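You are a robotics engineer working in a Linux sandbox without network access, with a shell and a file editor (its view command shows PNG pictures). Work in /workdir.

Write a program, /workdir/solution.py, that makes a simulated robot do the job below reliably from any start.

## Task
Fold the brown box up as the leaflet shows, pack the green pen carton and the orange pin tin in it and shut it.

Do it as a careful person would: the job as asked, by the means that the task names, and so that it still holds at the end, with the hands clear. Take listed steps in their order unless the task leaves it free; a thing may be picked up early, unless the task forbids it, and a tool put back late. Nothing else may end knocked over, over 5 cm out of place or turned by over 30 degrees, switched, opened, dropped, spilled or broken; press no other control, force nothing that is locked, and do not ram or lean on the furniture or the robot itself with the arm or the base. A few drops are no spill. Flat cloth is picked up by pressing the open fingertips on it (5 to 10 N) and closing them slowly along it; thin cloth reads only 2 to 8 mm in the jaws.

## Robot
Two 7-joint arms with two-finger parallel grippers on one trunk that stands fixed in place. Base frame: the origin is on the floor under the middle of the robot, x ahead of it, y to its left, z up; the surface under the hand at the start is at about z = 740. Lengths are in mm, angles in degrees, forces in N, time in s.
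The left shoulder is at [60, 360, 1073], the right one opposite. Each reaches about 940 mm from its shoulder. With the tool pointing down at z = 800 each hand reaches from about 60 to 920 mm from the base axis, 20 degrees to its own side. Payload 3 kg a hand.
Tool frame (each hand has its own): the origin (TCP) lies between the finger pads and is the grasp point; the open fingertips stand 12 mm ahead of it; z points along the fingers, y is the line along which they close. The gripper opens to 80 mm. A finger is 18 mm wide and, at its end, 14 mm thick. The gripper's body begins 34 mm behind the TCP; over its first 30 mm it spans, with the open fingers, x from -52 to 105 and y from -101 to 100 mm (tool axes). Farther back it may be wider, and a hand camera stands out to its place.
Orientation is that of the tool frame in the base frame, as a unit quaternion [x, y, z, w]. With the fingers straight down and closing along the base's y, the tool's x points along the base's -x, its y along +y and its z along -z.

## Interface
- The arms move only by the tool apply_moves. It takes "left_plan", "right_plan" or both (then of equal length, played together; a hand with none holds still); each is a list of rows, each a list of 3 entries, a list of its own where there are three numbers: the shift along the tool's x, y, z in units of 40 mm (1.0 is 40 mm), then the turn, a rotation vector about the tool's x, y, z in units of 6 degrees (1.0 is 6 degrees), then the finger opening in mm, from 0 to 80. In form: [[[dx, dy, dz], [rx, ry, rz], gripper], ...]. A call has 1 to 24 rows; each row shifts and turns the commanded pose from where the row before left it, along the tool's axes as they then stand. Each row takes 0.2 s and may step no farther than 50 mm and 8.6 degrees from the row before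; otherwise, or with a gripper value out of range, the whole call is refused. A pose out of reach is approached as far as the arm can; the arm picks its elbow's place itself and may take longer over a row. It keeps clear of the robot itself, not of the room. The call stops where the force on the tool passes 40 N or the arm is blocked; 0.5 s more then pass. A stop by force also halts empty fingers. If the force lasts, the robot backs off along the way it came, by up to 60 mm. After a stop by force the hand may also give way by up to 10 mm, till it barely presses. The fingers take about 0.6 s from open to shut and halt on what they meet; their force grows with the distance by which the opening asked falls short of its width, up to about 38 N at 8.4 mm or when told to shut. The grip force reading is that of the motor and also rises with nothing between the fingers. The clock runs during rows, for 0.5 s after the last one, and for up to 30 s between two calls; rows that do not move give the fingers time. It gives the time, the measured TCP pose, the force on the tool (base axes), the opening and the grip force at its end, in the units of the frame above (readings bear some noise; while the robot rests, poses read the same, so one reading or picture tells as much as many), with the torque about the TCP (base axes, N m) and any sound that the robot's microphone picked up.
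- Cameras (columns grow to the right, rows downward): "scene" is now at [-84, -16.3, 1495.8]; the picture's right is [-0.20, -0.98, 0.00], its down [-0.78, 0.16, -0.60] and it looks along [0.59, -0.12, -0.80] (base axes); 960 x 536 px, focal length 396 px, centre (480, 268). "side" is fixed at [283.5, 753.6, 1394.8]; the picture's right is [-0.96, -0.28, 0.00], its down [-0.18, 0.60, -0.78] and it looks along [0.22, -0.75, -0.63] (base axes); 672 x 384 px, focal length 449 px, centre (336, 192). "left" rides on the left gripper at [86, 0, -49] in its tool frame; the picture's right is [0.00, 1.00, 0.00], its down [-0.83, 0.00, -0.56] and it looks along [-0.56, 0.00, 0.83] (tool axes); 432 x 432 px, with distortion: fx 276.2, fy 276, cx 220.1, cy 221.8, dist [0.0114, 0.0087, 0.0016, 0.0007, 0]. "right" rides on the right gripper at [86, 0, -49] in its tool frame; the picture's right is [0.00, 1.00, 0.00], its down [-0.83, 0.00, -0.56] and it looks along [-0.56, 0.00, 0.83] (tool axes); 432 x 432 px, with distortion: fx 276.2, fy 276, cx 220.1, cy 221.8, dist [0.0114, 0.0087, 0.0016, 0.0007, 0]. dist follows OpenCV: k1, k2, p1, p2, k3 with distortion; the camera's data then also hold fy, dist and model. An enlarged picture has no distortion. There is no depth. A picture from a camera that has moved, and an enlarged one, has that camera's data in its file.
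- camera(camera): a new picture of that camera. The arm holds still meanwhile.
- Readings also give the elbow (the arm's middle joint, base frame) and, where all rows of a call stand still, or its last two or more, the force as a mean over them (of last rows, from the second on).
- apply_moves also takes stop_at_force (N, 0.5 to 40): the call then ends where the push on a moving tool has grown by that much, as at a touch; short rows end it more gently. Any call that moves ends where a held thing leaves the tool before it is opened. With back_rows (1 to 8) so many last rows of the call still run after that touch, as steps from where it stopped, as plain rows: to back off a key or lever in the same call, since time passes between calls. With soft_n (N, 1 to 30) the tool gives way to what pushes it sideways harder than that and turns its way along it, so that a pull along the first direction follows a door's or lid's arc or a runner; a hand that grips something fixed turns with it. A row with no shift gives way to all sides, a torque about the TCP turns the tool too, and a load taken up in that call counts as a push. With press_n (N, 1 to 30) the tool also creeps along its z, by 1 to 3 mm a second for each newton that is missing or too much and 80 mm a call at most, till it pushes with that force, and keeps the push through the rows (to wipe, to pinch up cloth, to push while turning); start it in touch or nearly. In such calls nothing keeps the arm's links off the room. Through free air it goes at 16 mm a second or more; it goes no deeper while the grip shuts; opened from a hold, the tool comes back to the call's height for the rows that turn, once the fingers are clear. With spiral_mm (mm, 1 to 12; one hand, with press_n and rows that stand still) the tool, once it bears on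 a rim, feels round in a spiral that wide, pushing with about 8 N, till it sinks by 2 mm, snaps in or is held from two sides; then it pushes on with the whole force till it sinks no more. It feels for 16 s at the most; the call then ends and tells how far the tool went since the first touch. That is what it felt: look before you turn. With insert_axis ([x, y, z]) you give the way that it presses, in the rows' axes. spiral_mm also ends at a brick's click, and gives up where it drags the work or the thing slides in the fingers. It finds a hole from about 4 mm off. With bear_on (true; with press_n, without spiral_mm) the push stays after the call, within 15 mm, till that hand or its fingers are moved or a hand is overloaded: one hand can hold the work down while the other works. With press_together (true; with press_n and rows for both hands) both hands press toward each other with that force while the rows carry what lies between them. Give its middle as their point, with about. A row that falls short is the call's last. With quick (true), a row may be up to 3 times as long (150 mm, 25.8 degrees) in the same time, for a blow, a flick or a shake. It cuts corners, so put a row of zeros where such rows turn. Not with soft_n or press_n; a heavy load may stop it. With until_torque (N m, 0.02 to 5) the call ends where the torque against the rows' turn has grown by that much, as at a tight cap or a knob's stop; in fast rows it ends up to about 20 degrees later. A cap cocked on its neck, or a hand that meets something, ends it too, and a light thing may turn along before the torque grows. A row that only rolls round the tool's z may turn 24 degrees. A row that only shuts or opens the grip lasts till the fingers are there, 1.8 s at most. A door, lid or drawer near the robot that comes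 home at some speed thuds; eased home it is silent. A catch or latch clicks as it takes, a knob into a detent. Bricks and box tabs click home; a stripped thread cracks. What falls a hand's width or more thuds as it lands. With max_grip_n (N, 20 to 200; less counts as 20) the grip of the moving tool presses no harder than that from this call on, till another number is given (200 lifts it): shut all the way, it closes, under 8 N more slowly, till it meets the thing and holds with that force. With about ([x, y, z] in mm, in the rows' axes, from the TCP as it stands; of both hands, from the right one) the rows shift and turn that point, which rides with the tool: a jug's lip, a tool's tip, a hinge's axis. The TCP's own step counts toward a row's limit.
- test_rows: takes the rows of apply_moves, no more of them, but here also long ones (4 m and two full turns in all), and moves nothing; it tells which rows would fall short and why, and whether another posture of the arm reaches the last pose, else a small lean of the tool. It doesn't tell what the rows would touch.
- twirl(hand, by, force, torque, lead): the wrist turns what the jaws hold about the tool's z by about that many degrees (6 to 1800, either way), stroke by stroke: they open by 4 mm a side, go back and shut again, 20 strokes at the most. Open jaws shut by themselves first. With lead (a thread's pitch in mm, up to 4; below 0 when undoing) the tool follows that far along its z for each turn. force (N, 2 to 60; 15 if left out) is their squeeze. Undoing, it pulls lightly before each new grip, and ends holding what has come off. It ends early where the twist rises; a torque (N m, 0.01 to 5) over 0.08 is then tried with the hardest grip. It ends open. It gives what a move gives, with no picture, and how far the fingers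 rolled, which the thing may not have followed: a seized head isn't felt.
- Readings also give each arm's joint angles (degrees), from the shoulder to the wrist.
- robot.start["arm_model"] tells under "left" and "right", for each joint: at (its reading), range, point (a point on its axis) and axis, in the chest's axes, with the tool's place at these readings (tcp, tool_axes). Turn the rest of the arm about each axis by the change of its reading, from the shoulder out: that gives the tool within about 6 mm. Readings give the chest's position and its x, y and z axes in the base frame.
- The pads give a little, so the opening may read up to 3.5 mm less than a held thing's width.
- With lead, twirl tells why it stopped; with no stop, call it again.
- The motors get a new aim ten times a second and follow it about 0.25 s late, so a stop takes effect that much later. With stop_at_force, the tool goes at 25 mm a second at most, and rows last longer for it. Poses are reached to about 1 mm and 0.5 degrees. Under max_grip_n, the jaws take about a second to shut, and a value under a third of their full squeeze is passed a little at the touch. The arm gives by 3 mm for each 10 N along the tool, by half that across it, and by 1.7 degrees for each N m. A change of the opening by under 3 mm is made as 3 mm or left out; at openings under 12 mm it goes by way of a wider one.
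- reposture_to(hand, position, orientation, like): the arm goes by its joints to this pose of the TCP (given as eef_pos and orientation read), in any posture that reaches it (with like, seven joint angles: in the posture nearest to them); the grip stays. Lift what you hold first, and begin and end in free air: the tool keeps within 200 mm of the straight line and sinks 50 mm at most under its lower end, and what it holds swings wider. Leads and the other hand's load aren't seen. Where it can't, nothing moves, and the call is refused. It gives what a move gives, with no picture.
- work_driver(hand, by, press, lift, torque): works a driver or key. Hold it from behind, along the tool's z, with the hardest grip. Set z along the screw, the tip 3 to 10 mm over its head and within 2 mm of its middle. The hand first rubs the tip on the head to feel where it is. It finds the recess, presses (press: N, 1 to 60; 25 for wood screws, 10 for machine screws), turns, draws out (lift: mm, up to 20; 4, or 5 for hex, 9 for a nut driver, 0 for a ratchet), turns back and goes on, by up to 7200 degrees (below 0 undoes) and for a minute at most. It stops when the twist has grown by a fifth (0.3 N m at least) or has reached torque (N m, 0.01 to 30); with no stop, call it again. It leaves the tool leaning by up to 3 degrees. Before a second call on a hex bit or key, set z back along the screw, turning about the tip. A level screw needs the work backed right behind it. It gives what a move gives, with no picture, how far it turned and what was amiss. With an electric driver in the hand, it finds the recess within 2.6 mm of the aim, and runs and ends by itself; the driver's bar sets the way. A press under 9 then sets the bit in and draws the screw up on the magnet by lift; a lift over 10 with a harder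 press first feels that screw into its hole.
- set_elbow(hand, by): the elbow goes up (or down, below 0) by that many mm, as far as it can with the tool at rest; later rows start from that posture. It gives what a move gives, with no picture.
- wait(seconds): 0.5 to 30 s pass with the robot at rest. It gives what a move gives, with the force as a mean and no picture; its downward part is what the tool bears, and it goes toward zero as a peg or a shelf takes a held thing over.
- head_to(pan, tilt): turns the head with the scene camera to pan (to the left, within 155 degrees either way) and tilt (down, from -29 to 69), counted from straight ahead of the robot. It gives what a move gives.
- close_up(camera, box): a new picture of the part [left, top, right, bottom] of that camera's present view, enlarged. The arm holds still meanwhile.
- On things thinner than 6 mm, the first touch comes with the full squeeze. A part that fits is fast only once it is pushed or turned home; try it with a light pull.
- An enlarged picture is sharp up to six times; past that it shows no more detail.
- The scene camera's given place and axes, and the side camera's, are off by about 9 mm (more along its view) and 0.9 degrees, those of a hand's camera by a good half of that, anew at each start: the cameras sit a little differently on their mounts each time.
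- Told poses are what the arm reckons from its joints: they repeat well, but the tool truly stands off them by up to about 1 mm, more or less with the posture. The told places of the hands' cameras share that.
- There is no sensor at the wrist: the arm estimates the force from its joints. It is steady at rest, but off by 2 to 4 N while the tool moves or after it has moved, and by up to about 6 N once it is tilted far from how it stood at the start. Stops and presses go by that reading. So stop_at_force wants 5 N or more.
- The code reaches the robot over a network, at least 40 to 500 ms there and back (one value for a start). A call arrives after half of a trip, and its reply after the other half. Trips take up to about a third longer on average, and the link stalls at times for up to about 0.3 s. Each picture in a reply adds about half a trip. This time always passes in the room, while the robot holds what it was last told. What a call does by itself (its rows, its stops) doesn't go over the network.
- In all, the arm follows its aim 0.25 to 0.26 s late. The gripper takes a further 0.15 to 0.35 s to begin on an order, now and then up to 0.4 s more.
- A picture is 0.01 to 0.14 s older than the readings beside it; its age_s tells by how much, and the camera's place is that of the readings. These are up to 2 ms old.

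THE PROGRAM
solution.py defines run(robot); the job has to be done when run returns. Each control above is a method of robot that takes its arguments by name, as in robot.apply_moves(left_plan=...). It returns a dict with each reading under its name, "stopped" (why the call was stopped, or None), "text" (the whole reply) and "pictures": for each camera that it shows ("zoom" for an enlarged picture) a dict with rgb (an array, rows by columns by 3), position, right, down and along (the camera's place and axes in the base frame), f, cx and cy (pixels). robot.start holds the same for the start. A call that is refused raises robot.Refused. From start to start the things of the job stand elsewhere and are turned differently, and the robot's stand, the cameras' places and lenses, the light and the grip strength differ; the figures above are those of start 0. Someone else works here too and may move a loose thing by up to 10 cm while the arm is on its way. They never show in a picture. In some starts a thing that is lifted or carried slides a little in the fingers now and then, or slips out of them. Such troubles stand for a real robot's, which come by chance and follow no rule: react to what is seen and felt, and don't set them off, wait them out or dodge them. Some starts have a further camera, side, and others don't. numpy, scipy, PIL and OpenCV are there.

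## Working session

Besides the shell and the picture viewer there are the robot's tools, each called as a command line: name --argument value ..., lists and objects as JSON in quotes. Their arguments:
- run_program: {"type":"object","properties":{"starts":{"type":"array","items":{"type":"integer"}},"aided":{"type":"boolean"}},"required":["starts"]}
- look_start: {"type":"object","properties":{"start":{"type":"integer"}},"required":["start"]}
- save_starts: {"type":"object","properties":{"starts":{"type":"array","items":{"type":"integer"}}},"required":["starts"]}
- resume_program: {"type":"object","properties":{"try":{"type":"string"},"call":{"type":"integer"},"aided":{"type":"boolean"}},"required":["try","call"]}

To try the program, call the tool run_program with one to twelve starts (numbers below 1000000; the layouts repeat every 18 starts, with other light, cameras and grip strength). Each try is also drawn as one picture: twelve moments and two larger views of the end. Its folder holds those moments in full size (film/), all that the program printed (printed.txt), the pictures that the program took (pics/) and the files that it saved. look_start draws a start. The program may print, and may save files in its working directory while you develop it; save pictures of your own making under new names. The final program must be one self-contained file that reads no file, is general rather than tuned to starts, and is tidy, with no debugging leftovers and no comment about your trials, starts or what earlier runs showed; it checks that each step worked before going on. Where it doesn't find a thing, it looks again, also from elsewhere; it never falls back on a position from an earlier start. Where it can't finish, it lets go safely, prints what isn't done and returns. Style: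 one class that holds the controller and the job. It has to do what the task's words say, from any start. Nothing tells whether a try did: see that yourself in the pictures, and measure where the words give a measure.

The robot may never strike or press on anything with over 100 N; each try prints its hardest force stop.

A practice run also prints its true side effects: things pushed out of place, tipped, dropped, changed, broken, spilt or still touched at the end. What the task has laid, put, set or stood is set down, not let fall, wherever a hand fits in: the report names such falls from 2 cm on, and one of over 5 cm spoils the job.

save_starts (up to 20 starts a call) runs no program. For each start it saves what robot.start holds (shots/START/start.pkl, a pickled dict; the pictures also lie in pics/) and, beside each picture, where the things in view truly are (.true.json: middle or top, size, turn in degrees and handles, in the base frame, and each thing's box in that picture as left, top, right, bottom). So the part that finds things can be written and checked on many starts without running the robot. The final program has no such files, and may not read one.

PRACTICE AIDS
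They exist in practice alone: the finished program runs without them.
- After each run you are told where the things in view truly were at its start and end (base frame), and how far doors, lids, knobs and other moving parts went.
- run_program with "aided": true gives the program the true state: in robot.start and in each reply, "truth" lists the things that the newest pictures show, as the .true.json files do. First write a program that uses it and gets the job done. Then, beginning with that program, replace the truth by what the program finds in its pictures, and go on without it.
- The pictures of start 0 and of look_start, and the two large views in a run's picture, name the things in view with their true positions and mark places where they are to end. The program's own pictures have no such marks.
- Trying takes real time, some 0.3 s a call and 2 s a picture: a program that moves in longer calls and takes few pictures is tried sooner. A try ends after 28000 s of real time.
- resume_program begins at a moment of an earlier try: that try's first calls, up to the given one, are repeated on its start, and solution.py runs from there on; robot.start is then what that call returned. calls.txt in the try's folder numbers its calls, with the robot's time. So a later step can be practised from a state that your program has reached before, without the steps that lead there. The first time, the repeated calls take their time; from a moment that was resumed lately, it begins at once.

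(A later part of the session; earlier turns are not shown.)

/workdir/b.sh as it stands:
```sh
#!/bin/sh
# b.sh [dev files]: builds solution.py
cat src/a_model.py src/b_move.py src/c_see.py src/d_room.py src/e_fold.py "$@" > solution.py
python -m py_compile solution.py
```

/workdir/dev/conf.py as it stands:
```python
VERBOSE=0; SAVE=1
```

```bash
cd /workdir && cat src/d_room.py src/e_fold.py | head -c 29000
```

```text
    # ------------------------------------------------------------ making room

    def clearance(self, places, points):
        """How far points of a thing stay from what stands on the table; the leaflet leans back by half its height."""
        return sample(self.clear, cells(spread(places, points) - 0.5 * points[:, 2:] * (1, 0))).min(-1)

    def margin(self, name, places):
        """The least of clearance, support and reach that a step has with the box at these places."""
        room = STATIONS[name]
        margins = [self.clearance(places, room.points), least(self.support, places, room.support)]
        margins += [reach_margin(hand, spread(places, [wrist])[..., 0, :]) for hand, wrist in room.wrists]
        return np.min(margins, 0)

    def standing_sides(self):
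        return [side for side in SIDES if self.angle[f"{side} side"] > 78]

    def route(self, names):
        """A place for the box for these steps and all later ones, with as few shifts as leave enough room."""
        names = [*names, *ORDER[ORDER.index(names[-1]) + 1:]]
        margins = [self.margin(name, PLACES) for name in names]
        place, route = self.place, {}
        for i, name in enumerate(names):
            for end in range(len(names), i, -1):
                shared = np.min(margins[i:end], 0)
                if shared[abs(PLACES[:, 2]) < 15].max() > 22:
                    break
            movable = i > 0 or self.standing_sides()
            if movable and self.margin(name, place) < min(15, shared.max() - 6):
                effort = 0.03 * shifted(PLACES, place) + 0.4 * abs(PLACES[:, 2])
                place = PLACES[np.argmax(np.minimum(shared, 30) - effort)]
            route[name] = place
        return route

    def swept(self, route):
        """The distance map of the area that the card and the fingertips cover along a route."""
        area, previous = empty_map(), self.place
        for name, place in route.items():
            room = STATIONS[name]
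            paint(area, cells(spread(place, room.points[room.points[:, 2] < 25])))
            paint(area, cells(spread([previous, place], room.outline).reshape(-1, 2)))
            previous = place
        return distance_to(area)

    def make_room(self, *names):
        """Puts goods that are in the way aside, and shifts the box to where the first of these steps can be done."""
        for _ in range(3):
            route = self.route(names)
            for item in GOODS:
                if item in self.goods and least(self.swept(route), self.goods[item], GOODS[item].outline) < 5:
                    self.insist(f"putting the {item} aside", lambda: self.put_aside(item, route))
            if np.array_equal(route[names[0]], self.place):
                break
            self.drag(route[names[0]])
        if self.margin(names[0], self.place) < -25:
            raise RuntimeError("there is no room to work")

    def pinch(self, hand, position, turn, thickness):
        self.hop(hand, position, turn, 40)
        self.grip(hand, 0)
        if not thickness - 2.5 < self.now[f"{hand}_opening"] < thickness + 5:
            raise InterruptedError("the wall isn't in the fingers")

    def drag(self, goal):
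        """Slides the box by its front wall or, while that still lies flat, by a side wall."""
        grips = [("right", *FRONT_GRIP)] if self.clicks >= 2 else [
            (hand, np.array([SIDES[side] * HALF_X, 0, 30]), ACROSS[hand], CARD)
            for side, hand in product(self.standing_sides(), HANDS)]
        hand, position, turn, thickness = max(
            grips, key=lambda grip: reach_margin(grip[0], spread([self.place, goal], [grip[1]])).min())
        self.park(OTHER[hand])
        self.look(hand)
        self.pinch(hand, position, turn, thickness)
        self.move(hand, self.at(position + EZ, turn), self.at(position + EZ, turn, goal), self.at(position, turn, goal),
                  step=10, turn=2, hold=2)
        self.place = goal
        self.grip(hand, 40)
        self.look(hand)

    # ------------------------------------------------------------ the goods

    def locate(self, name):
        """Measures one of the goods from right above it; if it isn't there, looks round for it."""
        elsewhere = [(0, -60, 260), (0, -260, 260), (180, -260, 260), (-120, -260, 260)]
        self.park("left")
        self.opening["right"] = 80
        for stand in [None] * 4 + elsewhere + [None] * 3:
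            if name in self.goods:
                x, y, _ = self.goods.pop(name)
                view = self.view_from("right", (0, 0, 120), ALONG, place=(x, y, 0))
                place, whole = self.spot(view, name)
                if place is not None:
                    self.goods[name] = place
                    if whole and np.hypot(place[0] - x, place[1] - y) < 30:
                        return place
            else:
                view = self.overview() if stand is None else self.view_from("right", stand, ALONG)
                place, _ = self.spot(view, name)
                if place is not None:
                    self.goods[name] = place
        raise RuntimeError(f"the {name} can't be found")

    def grasp_margin(self, name, places, box):
        """How clear a hand on one of the goods stays of other things, of the other one and of the box's walls."""
        hull = hand_hull(GRASP_HEIGHT * EZ, ALONG, GOODS[name].width + 16)
        walls = paint(empty_map(), cells(spread(box, band(HALF_X + 3, -HALF_Y - 3, HALF_Y))))
        margins = [self.clearance(places, hull * (1, 1, 0.3)), reach_margin("right", places[:, :2])]
        if self.standing_sides() or box is not self.place:
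            margins.append(least(distance_to(walls), places, hull[:8]))
        for other in self.goods.keys() - {name}:
            taken = distance_to(paint(empty_map(), cells(spread(self.goods[other], GOODS[other].outline))))
            margins.append(least(taken, places, np.vstack([GOODS[name].outline, hull[:4, :2]])) - 5)
        return np.min(margins, 0)

    def pick(self, name):
        """Takes one of the goods, just located, with the right hand."""
        x, y, yaw = self.goods[name]
        yaws = [(yaw + 45) % 180 - 45] if name == CARTON else range(-30, 121, 15)
        places = np.array([(x, y, yaw) for yaw in yaws], float)
        place = places[np.argmax(np.minimum(self.grasp_margin(name, places, self.place), 20)
                                 - 0.02 * abs(places[:, 2] - 45))]
        inside = self.in_box(name, 0) and self.angle["front wall"] > 45
        self.hop("right", 32 * EZ, ALONG, GOODS[name].width + (10 if inside else 16), place=place)
        if self.move("right", self.at((13 if inside else GRASP_HEIGHT + 1) * EZ, ALONG, place), step=4, feel=12):
            raise InterruptedError("the fingers met something")
        self.grip("right", GOODS[name].width - 8)
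        self.check_grip(name)

    def check_grip(self, name):
        if abs(self.now["right_opening"] - GOODS[name].width + 1.5) > 4:
            raise InterruptedError(f"the {name} isn't in the fingers")

    def put(self, name, place, height, over):
        """Carries what the right hand holds to a place and sets it down there."""
        try:
            self.hop("right", (height + 14) * EZ, ALONG, over=over, place=place)
            self.check_grip(name)
        except InterruptedError:
            self.goods[name] = np.append(self.tcp("right")[:2, 3], 0)
            raise
        self.move("right", self.at(height * EZ, ALONG, place), step=3, feel=10)
        self.goods[name] = np.array(place, float)
        self.grip("right", GOODS[name].width + 10)
        self.rise("right")

    def put_aside(self, name, route):
        area, outline = self.swept(route), GOODS[name].outline
        if least(area, self.locate(name), outline) >= 5:
            return True
        places = np.array(list(product(range(240, 800, 12), range(-420, int(route["lid"][1]) + 70, 12),
                                       range(-30, 121, 15))), float)
        room = np.min([least(area, places, outline) - 10, least(self.support, places, outline) - 10,
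                       self.grasp_margin(name, places, route["lid"])], 0)
        effort = np.linalg.norm(places[:, :2] - self.goods[name][:2], axis=1)
        place = places[np.argmax(np.minimum(room, 20) - 0.02 * effort)]
        if np.linalg.norm(place[:2] - self.goods[name][:2]) > 15:
            self.pick(name)
            self.put(name, place, GRASP_HEIGHT + 0.5, over=80 if self.standing_sides() else 36)
        return np.linalg.norm(place[:2] - self.locate(name)[:2]) < 20

    def in_box(self, name, margin):
        """Whether one of the goods lies within the walls, by this margin."""
        outline = np.c_[spread(self.goods[name], GOODS[name].outline), np.zeros(len(GOODS[name].outline))]
        x, y, _ = carried(np.linalg.inv(frame(self.place)), outline).T
        return abs(x).max() < 92 - margin and -76 + margin < y.min() and y.max() < 80 - margin

    def pack(self, name):
        """Lays one of the goods in the box: the carton toward the front, the tin behind it."""
        y, yaw = (-17, 0) if name == CARTON else (36, 90)
        self.look("right")
        self.locate(name)
        if not self.in_box(name, 5):
            self.pick(name)
            self.put(name, [*spread(self.place, [(0, y)])[0], self.place[2] + yaw], 13, over=80)
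            self.locate(name)
        if self.in_box(name, 5):
            del self.goods[name]
        return name not in self.goods

    # ------------------------------------------------------------ folding

    def insist(self, what, step, tries=5):
        """Repeats a step until it reports that it worked."""
        for _ in range(tries):
            try:
                if step():
                    return
            except InterruptedError:
                self.withdraw()
        raise RuntimeError(f"{what} failed")

    def take_hold(self, hand, position, turn, opening=80, *names):
        """Puts one hand down on the card, then measures the box with the other."""
        place, other = self.place, OTHER[hand]
        if other in self.working:
            self.hop(other, np.array([0, 290 if other == "left" else -160, 200]), ACROSS[other])
        self.hold(hand, np.array(position, float), turn, opening)
        self.look(other, *names)
        if hand not in self.working or shifted(self.place, place) > 10:
            raise InterruptedError("the box has moved")

    def push_edge(self, hand, edge, out, turn, want):
        """Pushes the closed fingers against a flat card's edge till they lag by about so much.

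        Returns where they are told to be, and the lag.
        """
        aim, lag = edge + out * THICK, 0.0
        self.hop(hand, aim + out * 5 + 8 * EZ, turn, 0, over=80)
        level = self.touch(hand, 0.3) - 0.1
        if level < -1.5:  # beyond the table's edge: the card gives the height
            self.move(hand, *(self.at(aim + out * shift + 9 * EZ, turn) for shift in (5, -10)), step=8)
            level = max(self.touch(hand, CARD) - 2.1, -1.0)
            self.move(hand, *(self.at(aim + out * shift + 7 * EZ, turn) for shift in (-10, 5)), step=8)
        aim[2] = level
        self.move(hand, self.at(aim + out * 5, turn), step=2)
        for _ in range(3):
            aim = aim - out * min(8, 1.5 * (want - lag))
            self.move(hand, self.at(aim, turn), step=2)
            lag = (self.tip(hand, measured=True)[0] - aim) @ out
            if lag > 0.8 * want:
                break
        return aim, lag

    def lift(self, hand, name, turn, shift):
        """Raises a flat panel by friction on its edge, far enough for a fingertip to get under it."""
        part = PANELS[name]
        turn = rot(part.axis, -2) @ turn
        aim, lag = self.push_edge(hand, part.hinge + shift * EY + part.out * part.length, part.out, turn, 5.3)
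        radius = part.out * (part.length - lag)
        pivot = aim - THICK * part.out - radius
        path = [(pivot + rot(part.axis, angle) @ radius + rot(part.axis, angle / 4) @ part.out * THICK,
                 rot(part.axis, angle / 4) @ turn) for angle in (1.5, 3, 5, *range(8, 49, 4))]
        self.move(hand, *(self.at(*point) for point in path), hold=5)
        position, leaning = path[-1]
        self.move(hand, self.at(position + rot(part.axis, 48) @ part.out * (lag + 5), leaning),
                  self.at([*(aim + part.out * 13)[:2], position[2] + 5], turn), step=8)

    def fold(self, hand, name, top, shift, opening):
        """Bends a raised panel over to an angle and holds it there till the crease has set."""
        part, turn = PANELS[name], ACROSS[hand]
        hinge = part.hinge + shift * EY + CARD / 2 * EZ
        lead = part.out * (THICK if part.out[0] else WIDE / 2)
        under = np.clip(part.length * ray(self.angle[name] + 3)[2] - 3, 4, 10)

        def arc(angles, grip):
            for angle in angles:
                along, normal = rot(part.axis, angle) @ part.out, rot(part.axis, angle) @ EZ
                edge = hinge + along * (part.length - grip * (angle < 60)) - CARD / 2 * normal
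                x, y, z = edge + lead - (under * EZ if angle < 60 else 12 * (EZ if angle < 90 else along))
                yield self.at(np.array([x, y, max(z, 3)]), turn)

        self.hop(hand, hinge + CARD / 2 * EZ + part.out * (part.length + 6) + lead, turn, opening)
        self.move(hand, *arc([*range(6, top, 7), top], 3), step=8)
        self.wait(5)
        self.move(hand, *arc(range(top, int(top * 0.43), -12), 0), step=14)

    def stand_up(self, hand, name, enough, top, turn, shifts=(0, 0), opening=0):
        """Lifts and folds a panel until it stays up by enough; the shifts say where along y the fingers go."""
        for _ in range(2):
            if self.angle[name] < 25:
                self.lift(hand, name, turn, shifts[0])
                self.look(hand, name)
            if 8 < self.angle[name] <= enough:
                self.fold(hand, name, top, shifts[1], opening)
                self.look(hand, name)
        return self.angle[name] > enough

    def fold_side(self):
        """Folds one more side up: the first where the blank lies, by the hand that has the most room there."""
        flat = [side for side in SIDES if side not in self.standing_sides()]
        if not flat:
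            return True
        side, hand = max(product(flat, HANDS if len(flat) > 1 else ["right"]),
                         key=lambda choice: min(self.margin(choice, self.place), 30) + 12 * (choice[1] == "right"))
        self.make_room((side, hand), *((other, "right") for other in flat if other != side), "front")
        name, m = f"{side} side", OUTWARD[hand]
        self.take_hold(OTHER[hand], (-52 * SIDES[side], -95 * m, CARD), ALONG, 80, name)
        return self.stand_up(hand, name, 78, 152, ACROSS[hand], (-20 * m, 55 * m))

    def fold_ear(self, hand, side, end):
        """Hooks an ear inward with one finger, then pinches it to its side wall till the crease has set."""
        name, k, m, turn = f"{side} {end} ear", SIDES[side], ENDS[end], ACROSS[hand]

        def at(x, y, opening=70, height=27, turn=turn):
            """The outer finger's pad, x inward from the ear's hinge and y toward the box's middle."""
            return self.at(np.array([k * (HALF_X - x - opening / 2), m * (78.3 - y), height]), turn)

        if self.angle[name] < 45:
            leaning = rot(EY, 3 * k) @ turn
            self.hop(hand, np.array([k * (HALF_X - 9), m * 120.3, 17]), leaning, 70)
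            self.move(hand, *(at(x, y, 70, 17, leaning) for x, y in ((0, -42), (18, -42), (34, -34), (42, -20), (42, -10))),
                      step=10)
            self.move(hand, at(20, -40), at(0, -74), step=14)
        else:
            self.hop(hand, np.array([k * (HALF_X - 35), m * 152.3, 27]), turn, 70)
        self.move(hand, at(-42, -74), at(-42, -30), at(-38, 0), at(-36, 12), step=14)
        self.move(hand, at(-12, 20, 36), opening=36, step=4)
        pinch = 19 if end == "front" else 14
        self.move(hand, at(-2, 24, pinch), opening=pinch, step=4)
        self.wait(4)
        self.move(hand, at(-3, 24, 40), opening=40, step=7)
        self.move(hand, at(-4, 24), opening=70, step=8)
        self.move(hand, at(-12, 24), at(-12, 24, height=85), step=25)
        self.look(hand, name)

    def fold_ears(self, end):
        names = [f"{side} {end} ear" for side in SIDES]
        if end == "front":
            self.make_room("front")
            self.take_hold("left", (0, 148, CARD), ALONG, 80, *names)
        else:
            self.make_room("back ears")
            self.take_hold("right", WALL_TOP, ACROSS["right"], 80, *names)
        for side, name in zip(SIDES, names):
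            if self.angle[name] < 72:
                self.fold_ear("right" if end == "front" else "left", side, end)
        return all(self.angle[name] >= 72 for name in names)

    def front_stand(self, y, z, tilt, opening, leading=False):
        """The right hand in the plane of the front wall's roll: its outer finger's pad, or its inner finger's back."""
        turn = rot(EX, tilt)
        shift = -(opening / 2 + THICK) if leading else opening / 2
        return self.at(np.array([0, y, z]) + shift * turn @ EY, turn @ ALONG)

    def on_inner_wall(self, wall, curl, radius, opening):
        """The right hand's leading fingertip on the inner wall, with the front wall raised and its top curled so far."""
        slope, tilt = wall + curl, 24
        _, y, z = (np.array([0, -HALF_Y, CARD / 2]) + WALL * ray(180 - wall) + 6.8 * ray(180 - wall - curl / 3)
                   + radius * ray(180 - slope) + CARD / 2 * ray(270 - slope))
        return self.front_stand(y, z + THICK * max(0, ray(slope + tilt - 180)[2]), tilt, opening, leading=True)

    def lift_front_wall(self):
        """Raises the front wall's three panels by friction on the far edge, which sets the first crease."""
        length = -PANELS["inner wall"].solid[:, 1].min() - HALF_Y
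        aim, lag = self.push_edge("right", -(HALF_Y + length) * EY, -EY, rot(EX, -2) @ ALONG, 3.4)
        pivot = aim[1] + THICK + length - lag

        def at(radius, angle, tilt):
            _, y, z = radius * ray(180 - angle)
            return self.front_stand(pivot + y, aim[2] + z, tilt, 0, leading=True)

        radius = length - lag
        self.move("right", *(at(radius, angle, 0.35 * angle - 2) for angle in (1, 2, 3, 5, *range(8, 45, 4))))
        self.wait(2)
        self.move("right", at(radius, 36, 11), at(radius + 10, 28, 11), self.front_stand(-215, 25, 5, 0, True), step=12)

    def curl_front_wall(self):
        """Bends the inner wall up with a low, flat push, which sets its own crease, then raises the front wall."""
        self.hop("right", np.array([0, -222, 12]), ALONG, 0, over=25)
        self.move("right", *(self.front_stand(y, z, tilt, 0, leading=True) for y, z, tilt in (
            (-203, 6, 6), (-194, 7, 6), (-192, 13, 8), (-191, 21, 10), (-187, 29, 13), (-180, 33, 15), (-170, 34, 17),
            (-150, 33, 23), (-138, 29, 24), (-132, 23, 24))), step=5)
        self.wait(3)
        self.move("right", *(self.on_inner_wall(wall, curl, 18, 0)
                             for wall, curl in ((8, 103), (20, 90), (35, 80), (50, 76), (65, 74), (80, 72))), step=5)
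        self.wait(2)
        self.move("right", *(self.on_inner_wall(wall, 60, 20, 0) for wall in (60, 40, 25)), step=10)

    def roll_front_wall(self):
        """Pushes the curled wall upright, then its inner wall down behind the ears, between the two fingers."""
        curl = np.clip(self.angle["wall top"] + self.angle["inner wall"] + 12, 62, 112)
        self.hop("right", np.array([0, -185, 40]), rot(EX, 24) @ ALONG, 44)
        self.move("right", *(self.on_inner_wall(*point, 44) for point in (
            (25, curl - 6, 20), (45, curl - 4, 20), (65, curl, 24), (80, curl, 32), (83, curl, 48),
            (84, max(85, curl), 48), (85, max(100, curl), 48))), step=6)
        for y, z, tilt, opening in ((-85, 33, 20, 44), (-84, 29, 10, 41), (-84, 26, 0, 35)):
            if self.jams(self.front_stand(y, z, tilt, opening), opening=opening, step=3, turn=2.5, hold=1):
                raise InterruptedError("the inner wall has caught on the ears")

    def jams(self, *poses, **how):
        """Tells whether force stops a move of the right hand. After any stop the left hand presses down anew."""
        hold = self.aim["left"]
        try:
            self.move("right", *poses, **how)
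        except InterruptedError as stop:
            self.move("left", hold, step=2)
            return "force" in str(stop)
        return False

    def seat_front_wall(self):
        """Pinches the doubled wall, presses it down with the palm and rocks it till both tabs click home."""
        def at(y, z):
            return self.at(np.array([0, y, z]), ALONG)

        for y, z, opening in ((-70.5, 25, 29), (-74, 25, 22), (-76, 22, 14), (-78, 20, 0)):
            self.jams(at(y, z), opening=opening, step=2, hold=2)
        for _ in range(5):
            if self.now["right_opening"] < 12.5:
                break
            self.jams(at(-77, 18), opening=self.now["right_opening"] + 6, step=2, hold=2)
            self.jams(at(-80, 21), opening=0, step=1, hold=2)
        for depth in (7, 6, 5):
            self.jams(at(-78, 15), at(-78, depth), opening=0, step=1.5, hold=1)
            self.jams(at(-78, 14), opening=6, step=3, hold=2)
            self.aim["right"] = self.tcp("right")
            self.jams(*(at(y, depth) for y in (-78, -82, -74, -82, -74, -78)), step=1.5)
            if self.clicks >= 2:
                break
        self.jams(at(-78, 14), step=3)
        self.grip("right", 40)
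        self.jams(at(-70, 14), at(-70, 3), step=1, hold=8)

    def fold_front_wall(self):
        name = "front wall"
        self.make_room("front")
        self.take_hold("left", (0, 148, CARD), ALONG, 80, name)
        if self.angle[name] < 22:
            self.lift_front_wall()
            self.curl_front_wall()
            self.look("right", name)
        if self.angle[name] < 22:
            return False
        if self.angle[name] < 80:
            self.roll_front_wall()
        else:
            self.hop("right", np.array([0, -70, 26]), ALONG, 40)
        self.seat_front_wall()
        self.look("right", name)
        if self.clicks < 2 or self.angle[name] < 80:
            return False
        self.angle.update({part: 90.0 for part in PANELS if part.endswith((name, "top", "inner wall", "side", "front ear"))})
        return True

    def hold_lid(self, name):
        self.make_room(name)
        self.take_hold("right", (0, 156, CARD + 2.1), rot(EX, 14) @ ACROSS["right"], 70, name)

    def fold_flap(self):
        """The flap stays short of square, as its spring against the front wall is what keeps the lid shut."""
        self.hold_lid("lid flap")
        return self.stand_up("left", "lid flap", 50, 112, ALONG, opening=50)

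    def fold_wing(self, side):
        name = f"{side} lid wing"
        self.hold_lid(name)
        return self.stand_up("left", name, 86, 165, ACROSS["left"], (0, 8))

    def behind_lid(self, angle, opening):
        """The left hand, leaning back, with the back of its leading finger on the lid's outer face."""
        turn = rot(EX, -30) @ ALONG
        if angle <= 60:
            point = 209 * ray(angle) + 15 * turn[:, 2]
        else:
            wall = min(angle, 100) - np.clip((angle - 60) / 2, 0, 10)
            inset = 15 + (max(0, angle - 100) * 0.9 if opening else 0)
            point = WALL * ray(wall) + (LID + 0.8 - inset) * ray(angle) + CARD / 2 * ray(angle - 90)
        return self.at(point + [0, HALF_Y, CARD / 2] + turn[:, 1] * (opening / 2 + THICK), turn)

    def get_behind_lid(self, angle, opening):
        goal = np.linalg.inv(frame(self.place)) @ self.behind_lid(angle, opening)
        position, turn = goal[:3, 3] + TIP * goal[:3, 2], goal[:3, :3]
        self.hop("left", position + 60 * EY, turn, opening, over=200)
        self.move("left", self.at(position, turn), step=20)

    def fold_back_wall(self):
        """Lifts the lid by its flap, then pushes it upright from behind, while the other hand holds the tray."""
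        def on_flap(angle, off=0):
            tilt = angle * 45 / 70 - 10
            return self.at((WALL + LID + min(angle / 4, 3)) * ray(angle) + (14 + off) * ray(90 + tilt)
                           + [0, HALF_Y, CARD / 2], rot(EX, tilt) @ ALONG)

        self.make_room("lid")
        self.park("left")
        self.look("right", "back wall")
        self.pinch("right", *FRONT_GRIP)
        self.look("left", "back wall")
        if self.angle["back wall"] < 15:
            self.hop("left", np.array([0, 289.7, 90]), ALONG, 56)
            self.move("left", on_flap(0, 50), on_flap(0), step=12)
            self.grip("left", 0)
            self.move("left", *(on_flap(angle) for angle in range(0, 71, 5)), step=18)
            self.wait(3)
            self.move("left", *(on_flap(angle) for angle in range(70, 34, -5)), step=18)
            self.grip("left", 56)
            self.move("left", on_flap(35, 60))
        self.get_behind_lid(20, 0)
        self.move("left", *(self.behind_lid(angle, 0) for angle in range(25, 111, 5)), step=20)
        self.wait(3)
        self.move("left", *(self.behind_lid(angle, 0) for angle in range(105, 19, -5)), step=20)
        self.move("left", frame(self.place) @ pose(50 * EY) @ np.linalg.inv(frame(self.place)) @ self.aim["left"])
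        self.park("left")
        self.grip("right", 40)
        self.look("right", "back wall")
        return self.angle["back wall"] > 15

    def astride_lid(self, angle, gap=1):
        """The open left hand with one finger behind the back wall and the other pressing the lid to an angle."""
        turn, slope = rot(EX, -30) @ ALONG, np.radians(180 - angle)
        y = HALF_Y + CARD / 2 + gap - 80 * turn[1, 1]
        z = max(WALL + CARD / 2 + CARD / 2 / np.cos(slope) + (HALF_Y - y + back * turn[1, 1]) * np.tan(slope)
                + back * turn[2, 1] for back in (0, THICK))
        return self.at(np.array([0, y, z]) + 40 * turn[:, 1], turn)

    def on_flap(self, lid, flap, lean, radius=29, off=0):
        """The right hand's fingertips against the flap's outer face."""
        turn = rot(EX, lean) @ ACROSS["right"]
        return self.at([0, HALF_Y - off, WALL + CARD / 2] + LID * ray(lid) + radius * ray(lid + flap)
                       + CARD / 2 * ray(lid + flap - 90) + WIDE / 2 * turn[:, 0], turn)

    def shut(self):
        """Brings the lid over, tucks its flap in behind the front wall and presses the lid home."""
        self.make_room("lid")
        self.look("right", "back wall", "lid")
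        turn = rot(EX, 45) @ ACROSS["right"]
        self.hold("right", WALL_TOP - WIDE / 2 * turn[:, 0], turn, 60, depth=5, over=100)
        first = int(max(20, self.angle["back wall"] + self.angle["lid"] - 8))
        self.get_behind_lid(first, 80)
        self.move("left", *(self.behind_lid(angle, 80) for angle in range(first, 101, 5)), step=18)
        self.move("left", *(self.behind_lid(angle, 80) for angle in range(max(first, 103), 143, 3)),
                  self.astride_lid(143), step=10)
        position, turn = self.tip("right")
        self.move("right", self.at(position + 7 * EZ, turn), self.at(position + [0, -50, 10], turn), step=10)
        self.move("left", *(self.astride_lid(angle) for angle in (146, 150, 155, 159)), step=4)
        self.move("right", self.on_flap(159, 45, 40, off=45), self.on_flap(159, 45, 40, off=15), step=15)
        self.move("right", *(self.on_flap(159, flap, max(25, 53.5 - 0.3 * flap)) for flap in range(45, 109, 9)), step=4)
        self.play({"left": [self.astride_lid(angle) for angle in range(160, 168)],
                   "right": [self.on_flap(160 + i, 108, 25, 29 - i / 2) for i in range(8)]}, step=3)
        position, turn = self.tip("right")
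        self.move("right", self.at(position + [0, -12, 2], turn), self.at(position + [0, -60, 20], turn), step=8)
        self.move("left", *(self.astride_lid(angle) for angle in range(168, 183, 2)), step=3)
        self.wait(3)
        self.move("left", self.astride_lid(180, 3), self.astride_lid(170, 6), self.astride_lid(150, 20), step=5)
        self.park("left")
        self.angle.update({"back wall": 89.0, "lid": 91.0, "lid flap": 86.0})
        self.look("right", "lid", "back wall")
        return self.angle["back wall"] > 80 and self.angle["back wall"] + self.angle["lid"] > 172

    # ------------------------------------------------------------ the job

    def steps(self):
        steps = [("finding the blank", self.find_blank), ("surveying the table", self.survey)]
        steps += [("folding one side up", self.fold_side), ("folding the other side up", self.fold_side)]
        steps += [("folding the front ears in", lambda: self.fold_ears("front")),
                  ("rolling the front wall over them", self.fold_front_wall),
          
```

```bash
cd /workdir && cat src/d_room.py src/e_fold.py | tail -c +29001; cat dev/log.py; cat ed.py
```

```text
        ("folding the back ears in", lambda: self.fold_ears("back")),
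                  ("folding the lid's flap", self.fold_flap)]
        steps += [(f"folding the lid's {side} wing", lambda side=side: self.fold_wing(side)) for side in SIDES]
        steps += [("folding the back wall up", self.fold_back_wall)]
        steps += [(f"packing the {name}", lambda name=name: self.pack(name)) for name in GOODS]
        return steps + [("shutting the lid", self.shut)]

    def run(self):
        steps = self.steps()
        try:
            while steps:
                self.insist(*steps[0])
                steps.pop(0)
            self.park(*HANDS)
            print("The box is folded, packed and shut.")
        except (RuntimeError, InterruptedError, self.robot.Refused) as trouble:
            self.withdraw()
            print(f"Stopped: {trouble}. Not done: {'; '.join(what for what, _ in steps)}.")


def run(robot):
    BoxJob(robot).run()


import pickle, time, traceback, os
np.set_printoptions(precision=1, suppress=True, linewidth=220)
RESUME = None
LAST = None
exec(open('/workdir/dev/conf.py').read())
def truth_pose(tr):
    b=tr['brown box']; pts=[((0,0),b['centre'][:2])]
    for n,p in {'back wall':(0,81.5),'front wall':(0,-81.5),'left side':(-91.5,0),'right side':(91.5,0),'lid':(0,136.6),'lid flap':(0,289.7)}.items():
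        if n in tr and tr[n]['pivot'][2]<743 and abs(tr.get('back wall',{'now':0})['now'] if 'lid' in n else 0)<2: pts.append((p,tr[n]['pivot'][:2]))
    if len(pts)<3: return np.r_[b['centre'][:2],b['yaw']]
    A=np.array([p for p,_ in pts],float);B=np.array([p for _,p in pts],float);a=A-A.mean(0);c=B-B.mean(0)
    t=np.arctan2((a[:,0]*c[:,1]-a[:,1]*c[:,0]).sum(),(a*c).sum());R=rot(EZ,np.degrees(t))[:2,:2]
    return np.r_[B.mean(0)-R@A.mean(0),np.degrees(t)]
def short(n): return ''.join(w[0] for w in (n.split() if isinstance(n,str) else [n[0],'side',n[1]])).upper()
class Logged(BoxJob):
    def __init__(s,robot):
        super().__init__(robot); s.n=0; s.T={}; s.fresh={}; s.depth=0; s.f=open('log.txt','w',buffering=1); s.views=[]; s.first=0; s.npic=0
        if RESUME:
            d=pickle.load(open(RESUME,'rb')); s.__dict__.update(d)
    def log(s,*a): print('%4d %6.1f'%(s.n,s.now.get('t',0)),'  '*s.depth+' '.join(map(str,a)),file=s.f)
    def call(s,control,**k):
        s.n+=1
        try: r=super().call(control,**k)
        except s.robot.Refused as e:
            s.n-=1; s.log('REFUSED',control,str(e)[:200]); raise
        if r.get('truth'):
            s.fresh={t['name'].replace('brown box ',''):t for t in r['truth']}; s.T.update(s.fresh)
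        x=[l for l in r['text'].split('\n') if l and not l.startswith(('t:','left_','right_','chest','head ','left joints','right joints','stopped in row','stops so far'))]
        if control!='camera' and x: s.log('!',' | '.join(x)[:260])
        if r.get('stopped'): s.log('STOP',r['stopped'][:80],[np.round(r[h+'_contact_force']).tolist() for h in HANDS])
        if control=='reposture_to': s.log('posture',k['hand'],np.round(r[k['hand']+'_joint angles']))
        if control=='camera': s.views.append((s.n,k['camera'],r['pictures'][k['camera']],s.fresh,s.place.copy(),dict(s.angle)))
        return r
    def play(s,paths,**k):
        r=super().play(paths,**k)
        if s.fresh and 'brown box' in s.fresh:
            cur={n:t['now'] for n,t in s.fresh.items() if n in s.angle}; last=s.__dict__.setdefault('lastang',{})
            ch={n:a for n,a in cur.items() if abs(a-last.get(n,0))>2.5}; last.update(ch); b=s.fresh['brown box']; bp=np.r_[b['centre'][:2],b['yaw'],b['tilt']]
            moved=np.abs(bp-s.__dict__.get('lastpos',bp*0)).max()>1.5
            if moved: s.lastpos=bp
            if ch or moved: s.log('~',' '.join('%s=%.0f'%(short(n),a) for n,a in sorted(ch.items())),bp if moved else '')
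        for h in paths:
            d,a=apart(s.aim[h],s.tcp(h)); F=np.array(s.now[h+'_contact_force'])
            if d>3.5 or a>2.5 or np.linalg.norm(F)>8 or VERBOSE:
                s.log('.',h[0],'cmd',s.tip(h)[0],'off',s.tip(h,True)[0]-s.tip(h)[0],'a%.1f'%a,'F',np.round(rot(EZ,-s.place[2])@F),'o',s.now[h+'_opening'],*(['j',np.round(s.now[h+'_joint angles'])] if d>3.5 and np.linalg.norm(F)<6 else []))
        return r
    def state(s):
        o='est %s '%s.place+' '.join('%s=%.0f'%(short(n),a) for n,a in s.angle.items() if abs(a)>.5)
        if 'brown box' in s.fresh:
            o+=' | err %s '%(s.place-truth_pose(s.fresh))+' '.join('%s=%.0f'%(short(n),t['now']) for n,t in s.fresh.items() if n in s.angle and (abs(t['now']-s.angle[n])>3))
        return o
    def match(s,view,names=()):
        r=super().match(view,names); s.log('match',view.camera,r,s.state()); return r
    def spot(s,view,name):
        p,w=super().spot(view,name); t=s.fresh.get(name)
        s.log('spot',view.camera,name[-3:],p,w,*(['true',t['centre'],t['yaw']] if t else [])); return p,w
    def route(s,first):
        r=super().route(first); last=None; o=[]
        for n,p in r.items():
            if p is not last: o.append(str(np.round(p)))
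            o.append('%s%.0f'%(short(n),s.margin(n,p))); last=p
        s.log('route',*o); return r
    def steps(s):
        out=[]
        for i,(w,f) in enumerate(super().steps()):
            def g(i=i,w=w,f=f):
                d={k:v for k,v in s.__dict__.items() if k not in('robot','now','f','views')}; d['first']=i; d['depth']=0
                if not os.path.exists(f'state{i}.pkl'): pickle.dump(d,open(f'state{i}.pkl','wb'))
                s.log(f'==== {i} {w}'); r=f(); s.log('=>',r,s.state()); return r
            out.append((w,g))
        return out[s.first:LAST]
def wrap(name):
    old=getattr(BoxJob,name)
    def new(s,*a,**k):
        s.log('>',name,*[x for x in a if isinstance(x,(str,int,float)) or (isinstance(x,(np.ndarray,list,tuple)) and np.ndim(x)==1)]); s.depth+=1
        try: r=old(s,*a,**k)
        except InterruptedError as e: s.log('interrupted:',str(e)[:70]); raise
        finally: s.depth-=1
        if r is not None and name in('push_edge','touch','lift_front_wall'): s.log('  =',r)
        return r
    setattr(Logged,name,new)
for _n in 'withdraw hold push_edge lift fold fold_ear drag pick put put_aside lift_front_wall curl_front_wall roll_front_wall seat_front_wall pinch search'.split(): wrap(_n)
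def run(robot):
    j=Logged(robot)
    try: j.run()
    except Exception: print(traceback.format_exc()[-1500:])
    j.log('mount',j.mount)
    if SAVE: pickle.dump(j.views,open('views.pkl','wb'))
    print('calls',j.n,'t',j.now.get('t'))
import glob
def sub(a,b,n=1):
    hit=[p for p in glob.glob('/workdir/src/*.py') if a in open(p).read()]
    assert len(hit)==1,(len(hit),a[:70]); t=open(hit[0]).read(); assert n==0 or t.count(a)==n,(t.count(a),a[:70]); open(hit[0],'w').write(t.replace(a,b))
```

```bash
cd /workdir && ./b.sh dev/log.py && nproc && ls runs | tail -5
```

```text
2
053_start9
054_start9
055_start0
055_start10
056_start10
```

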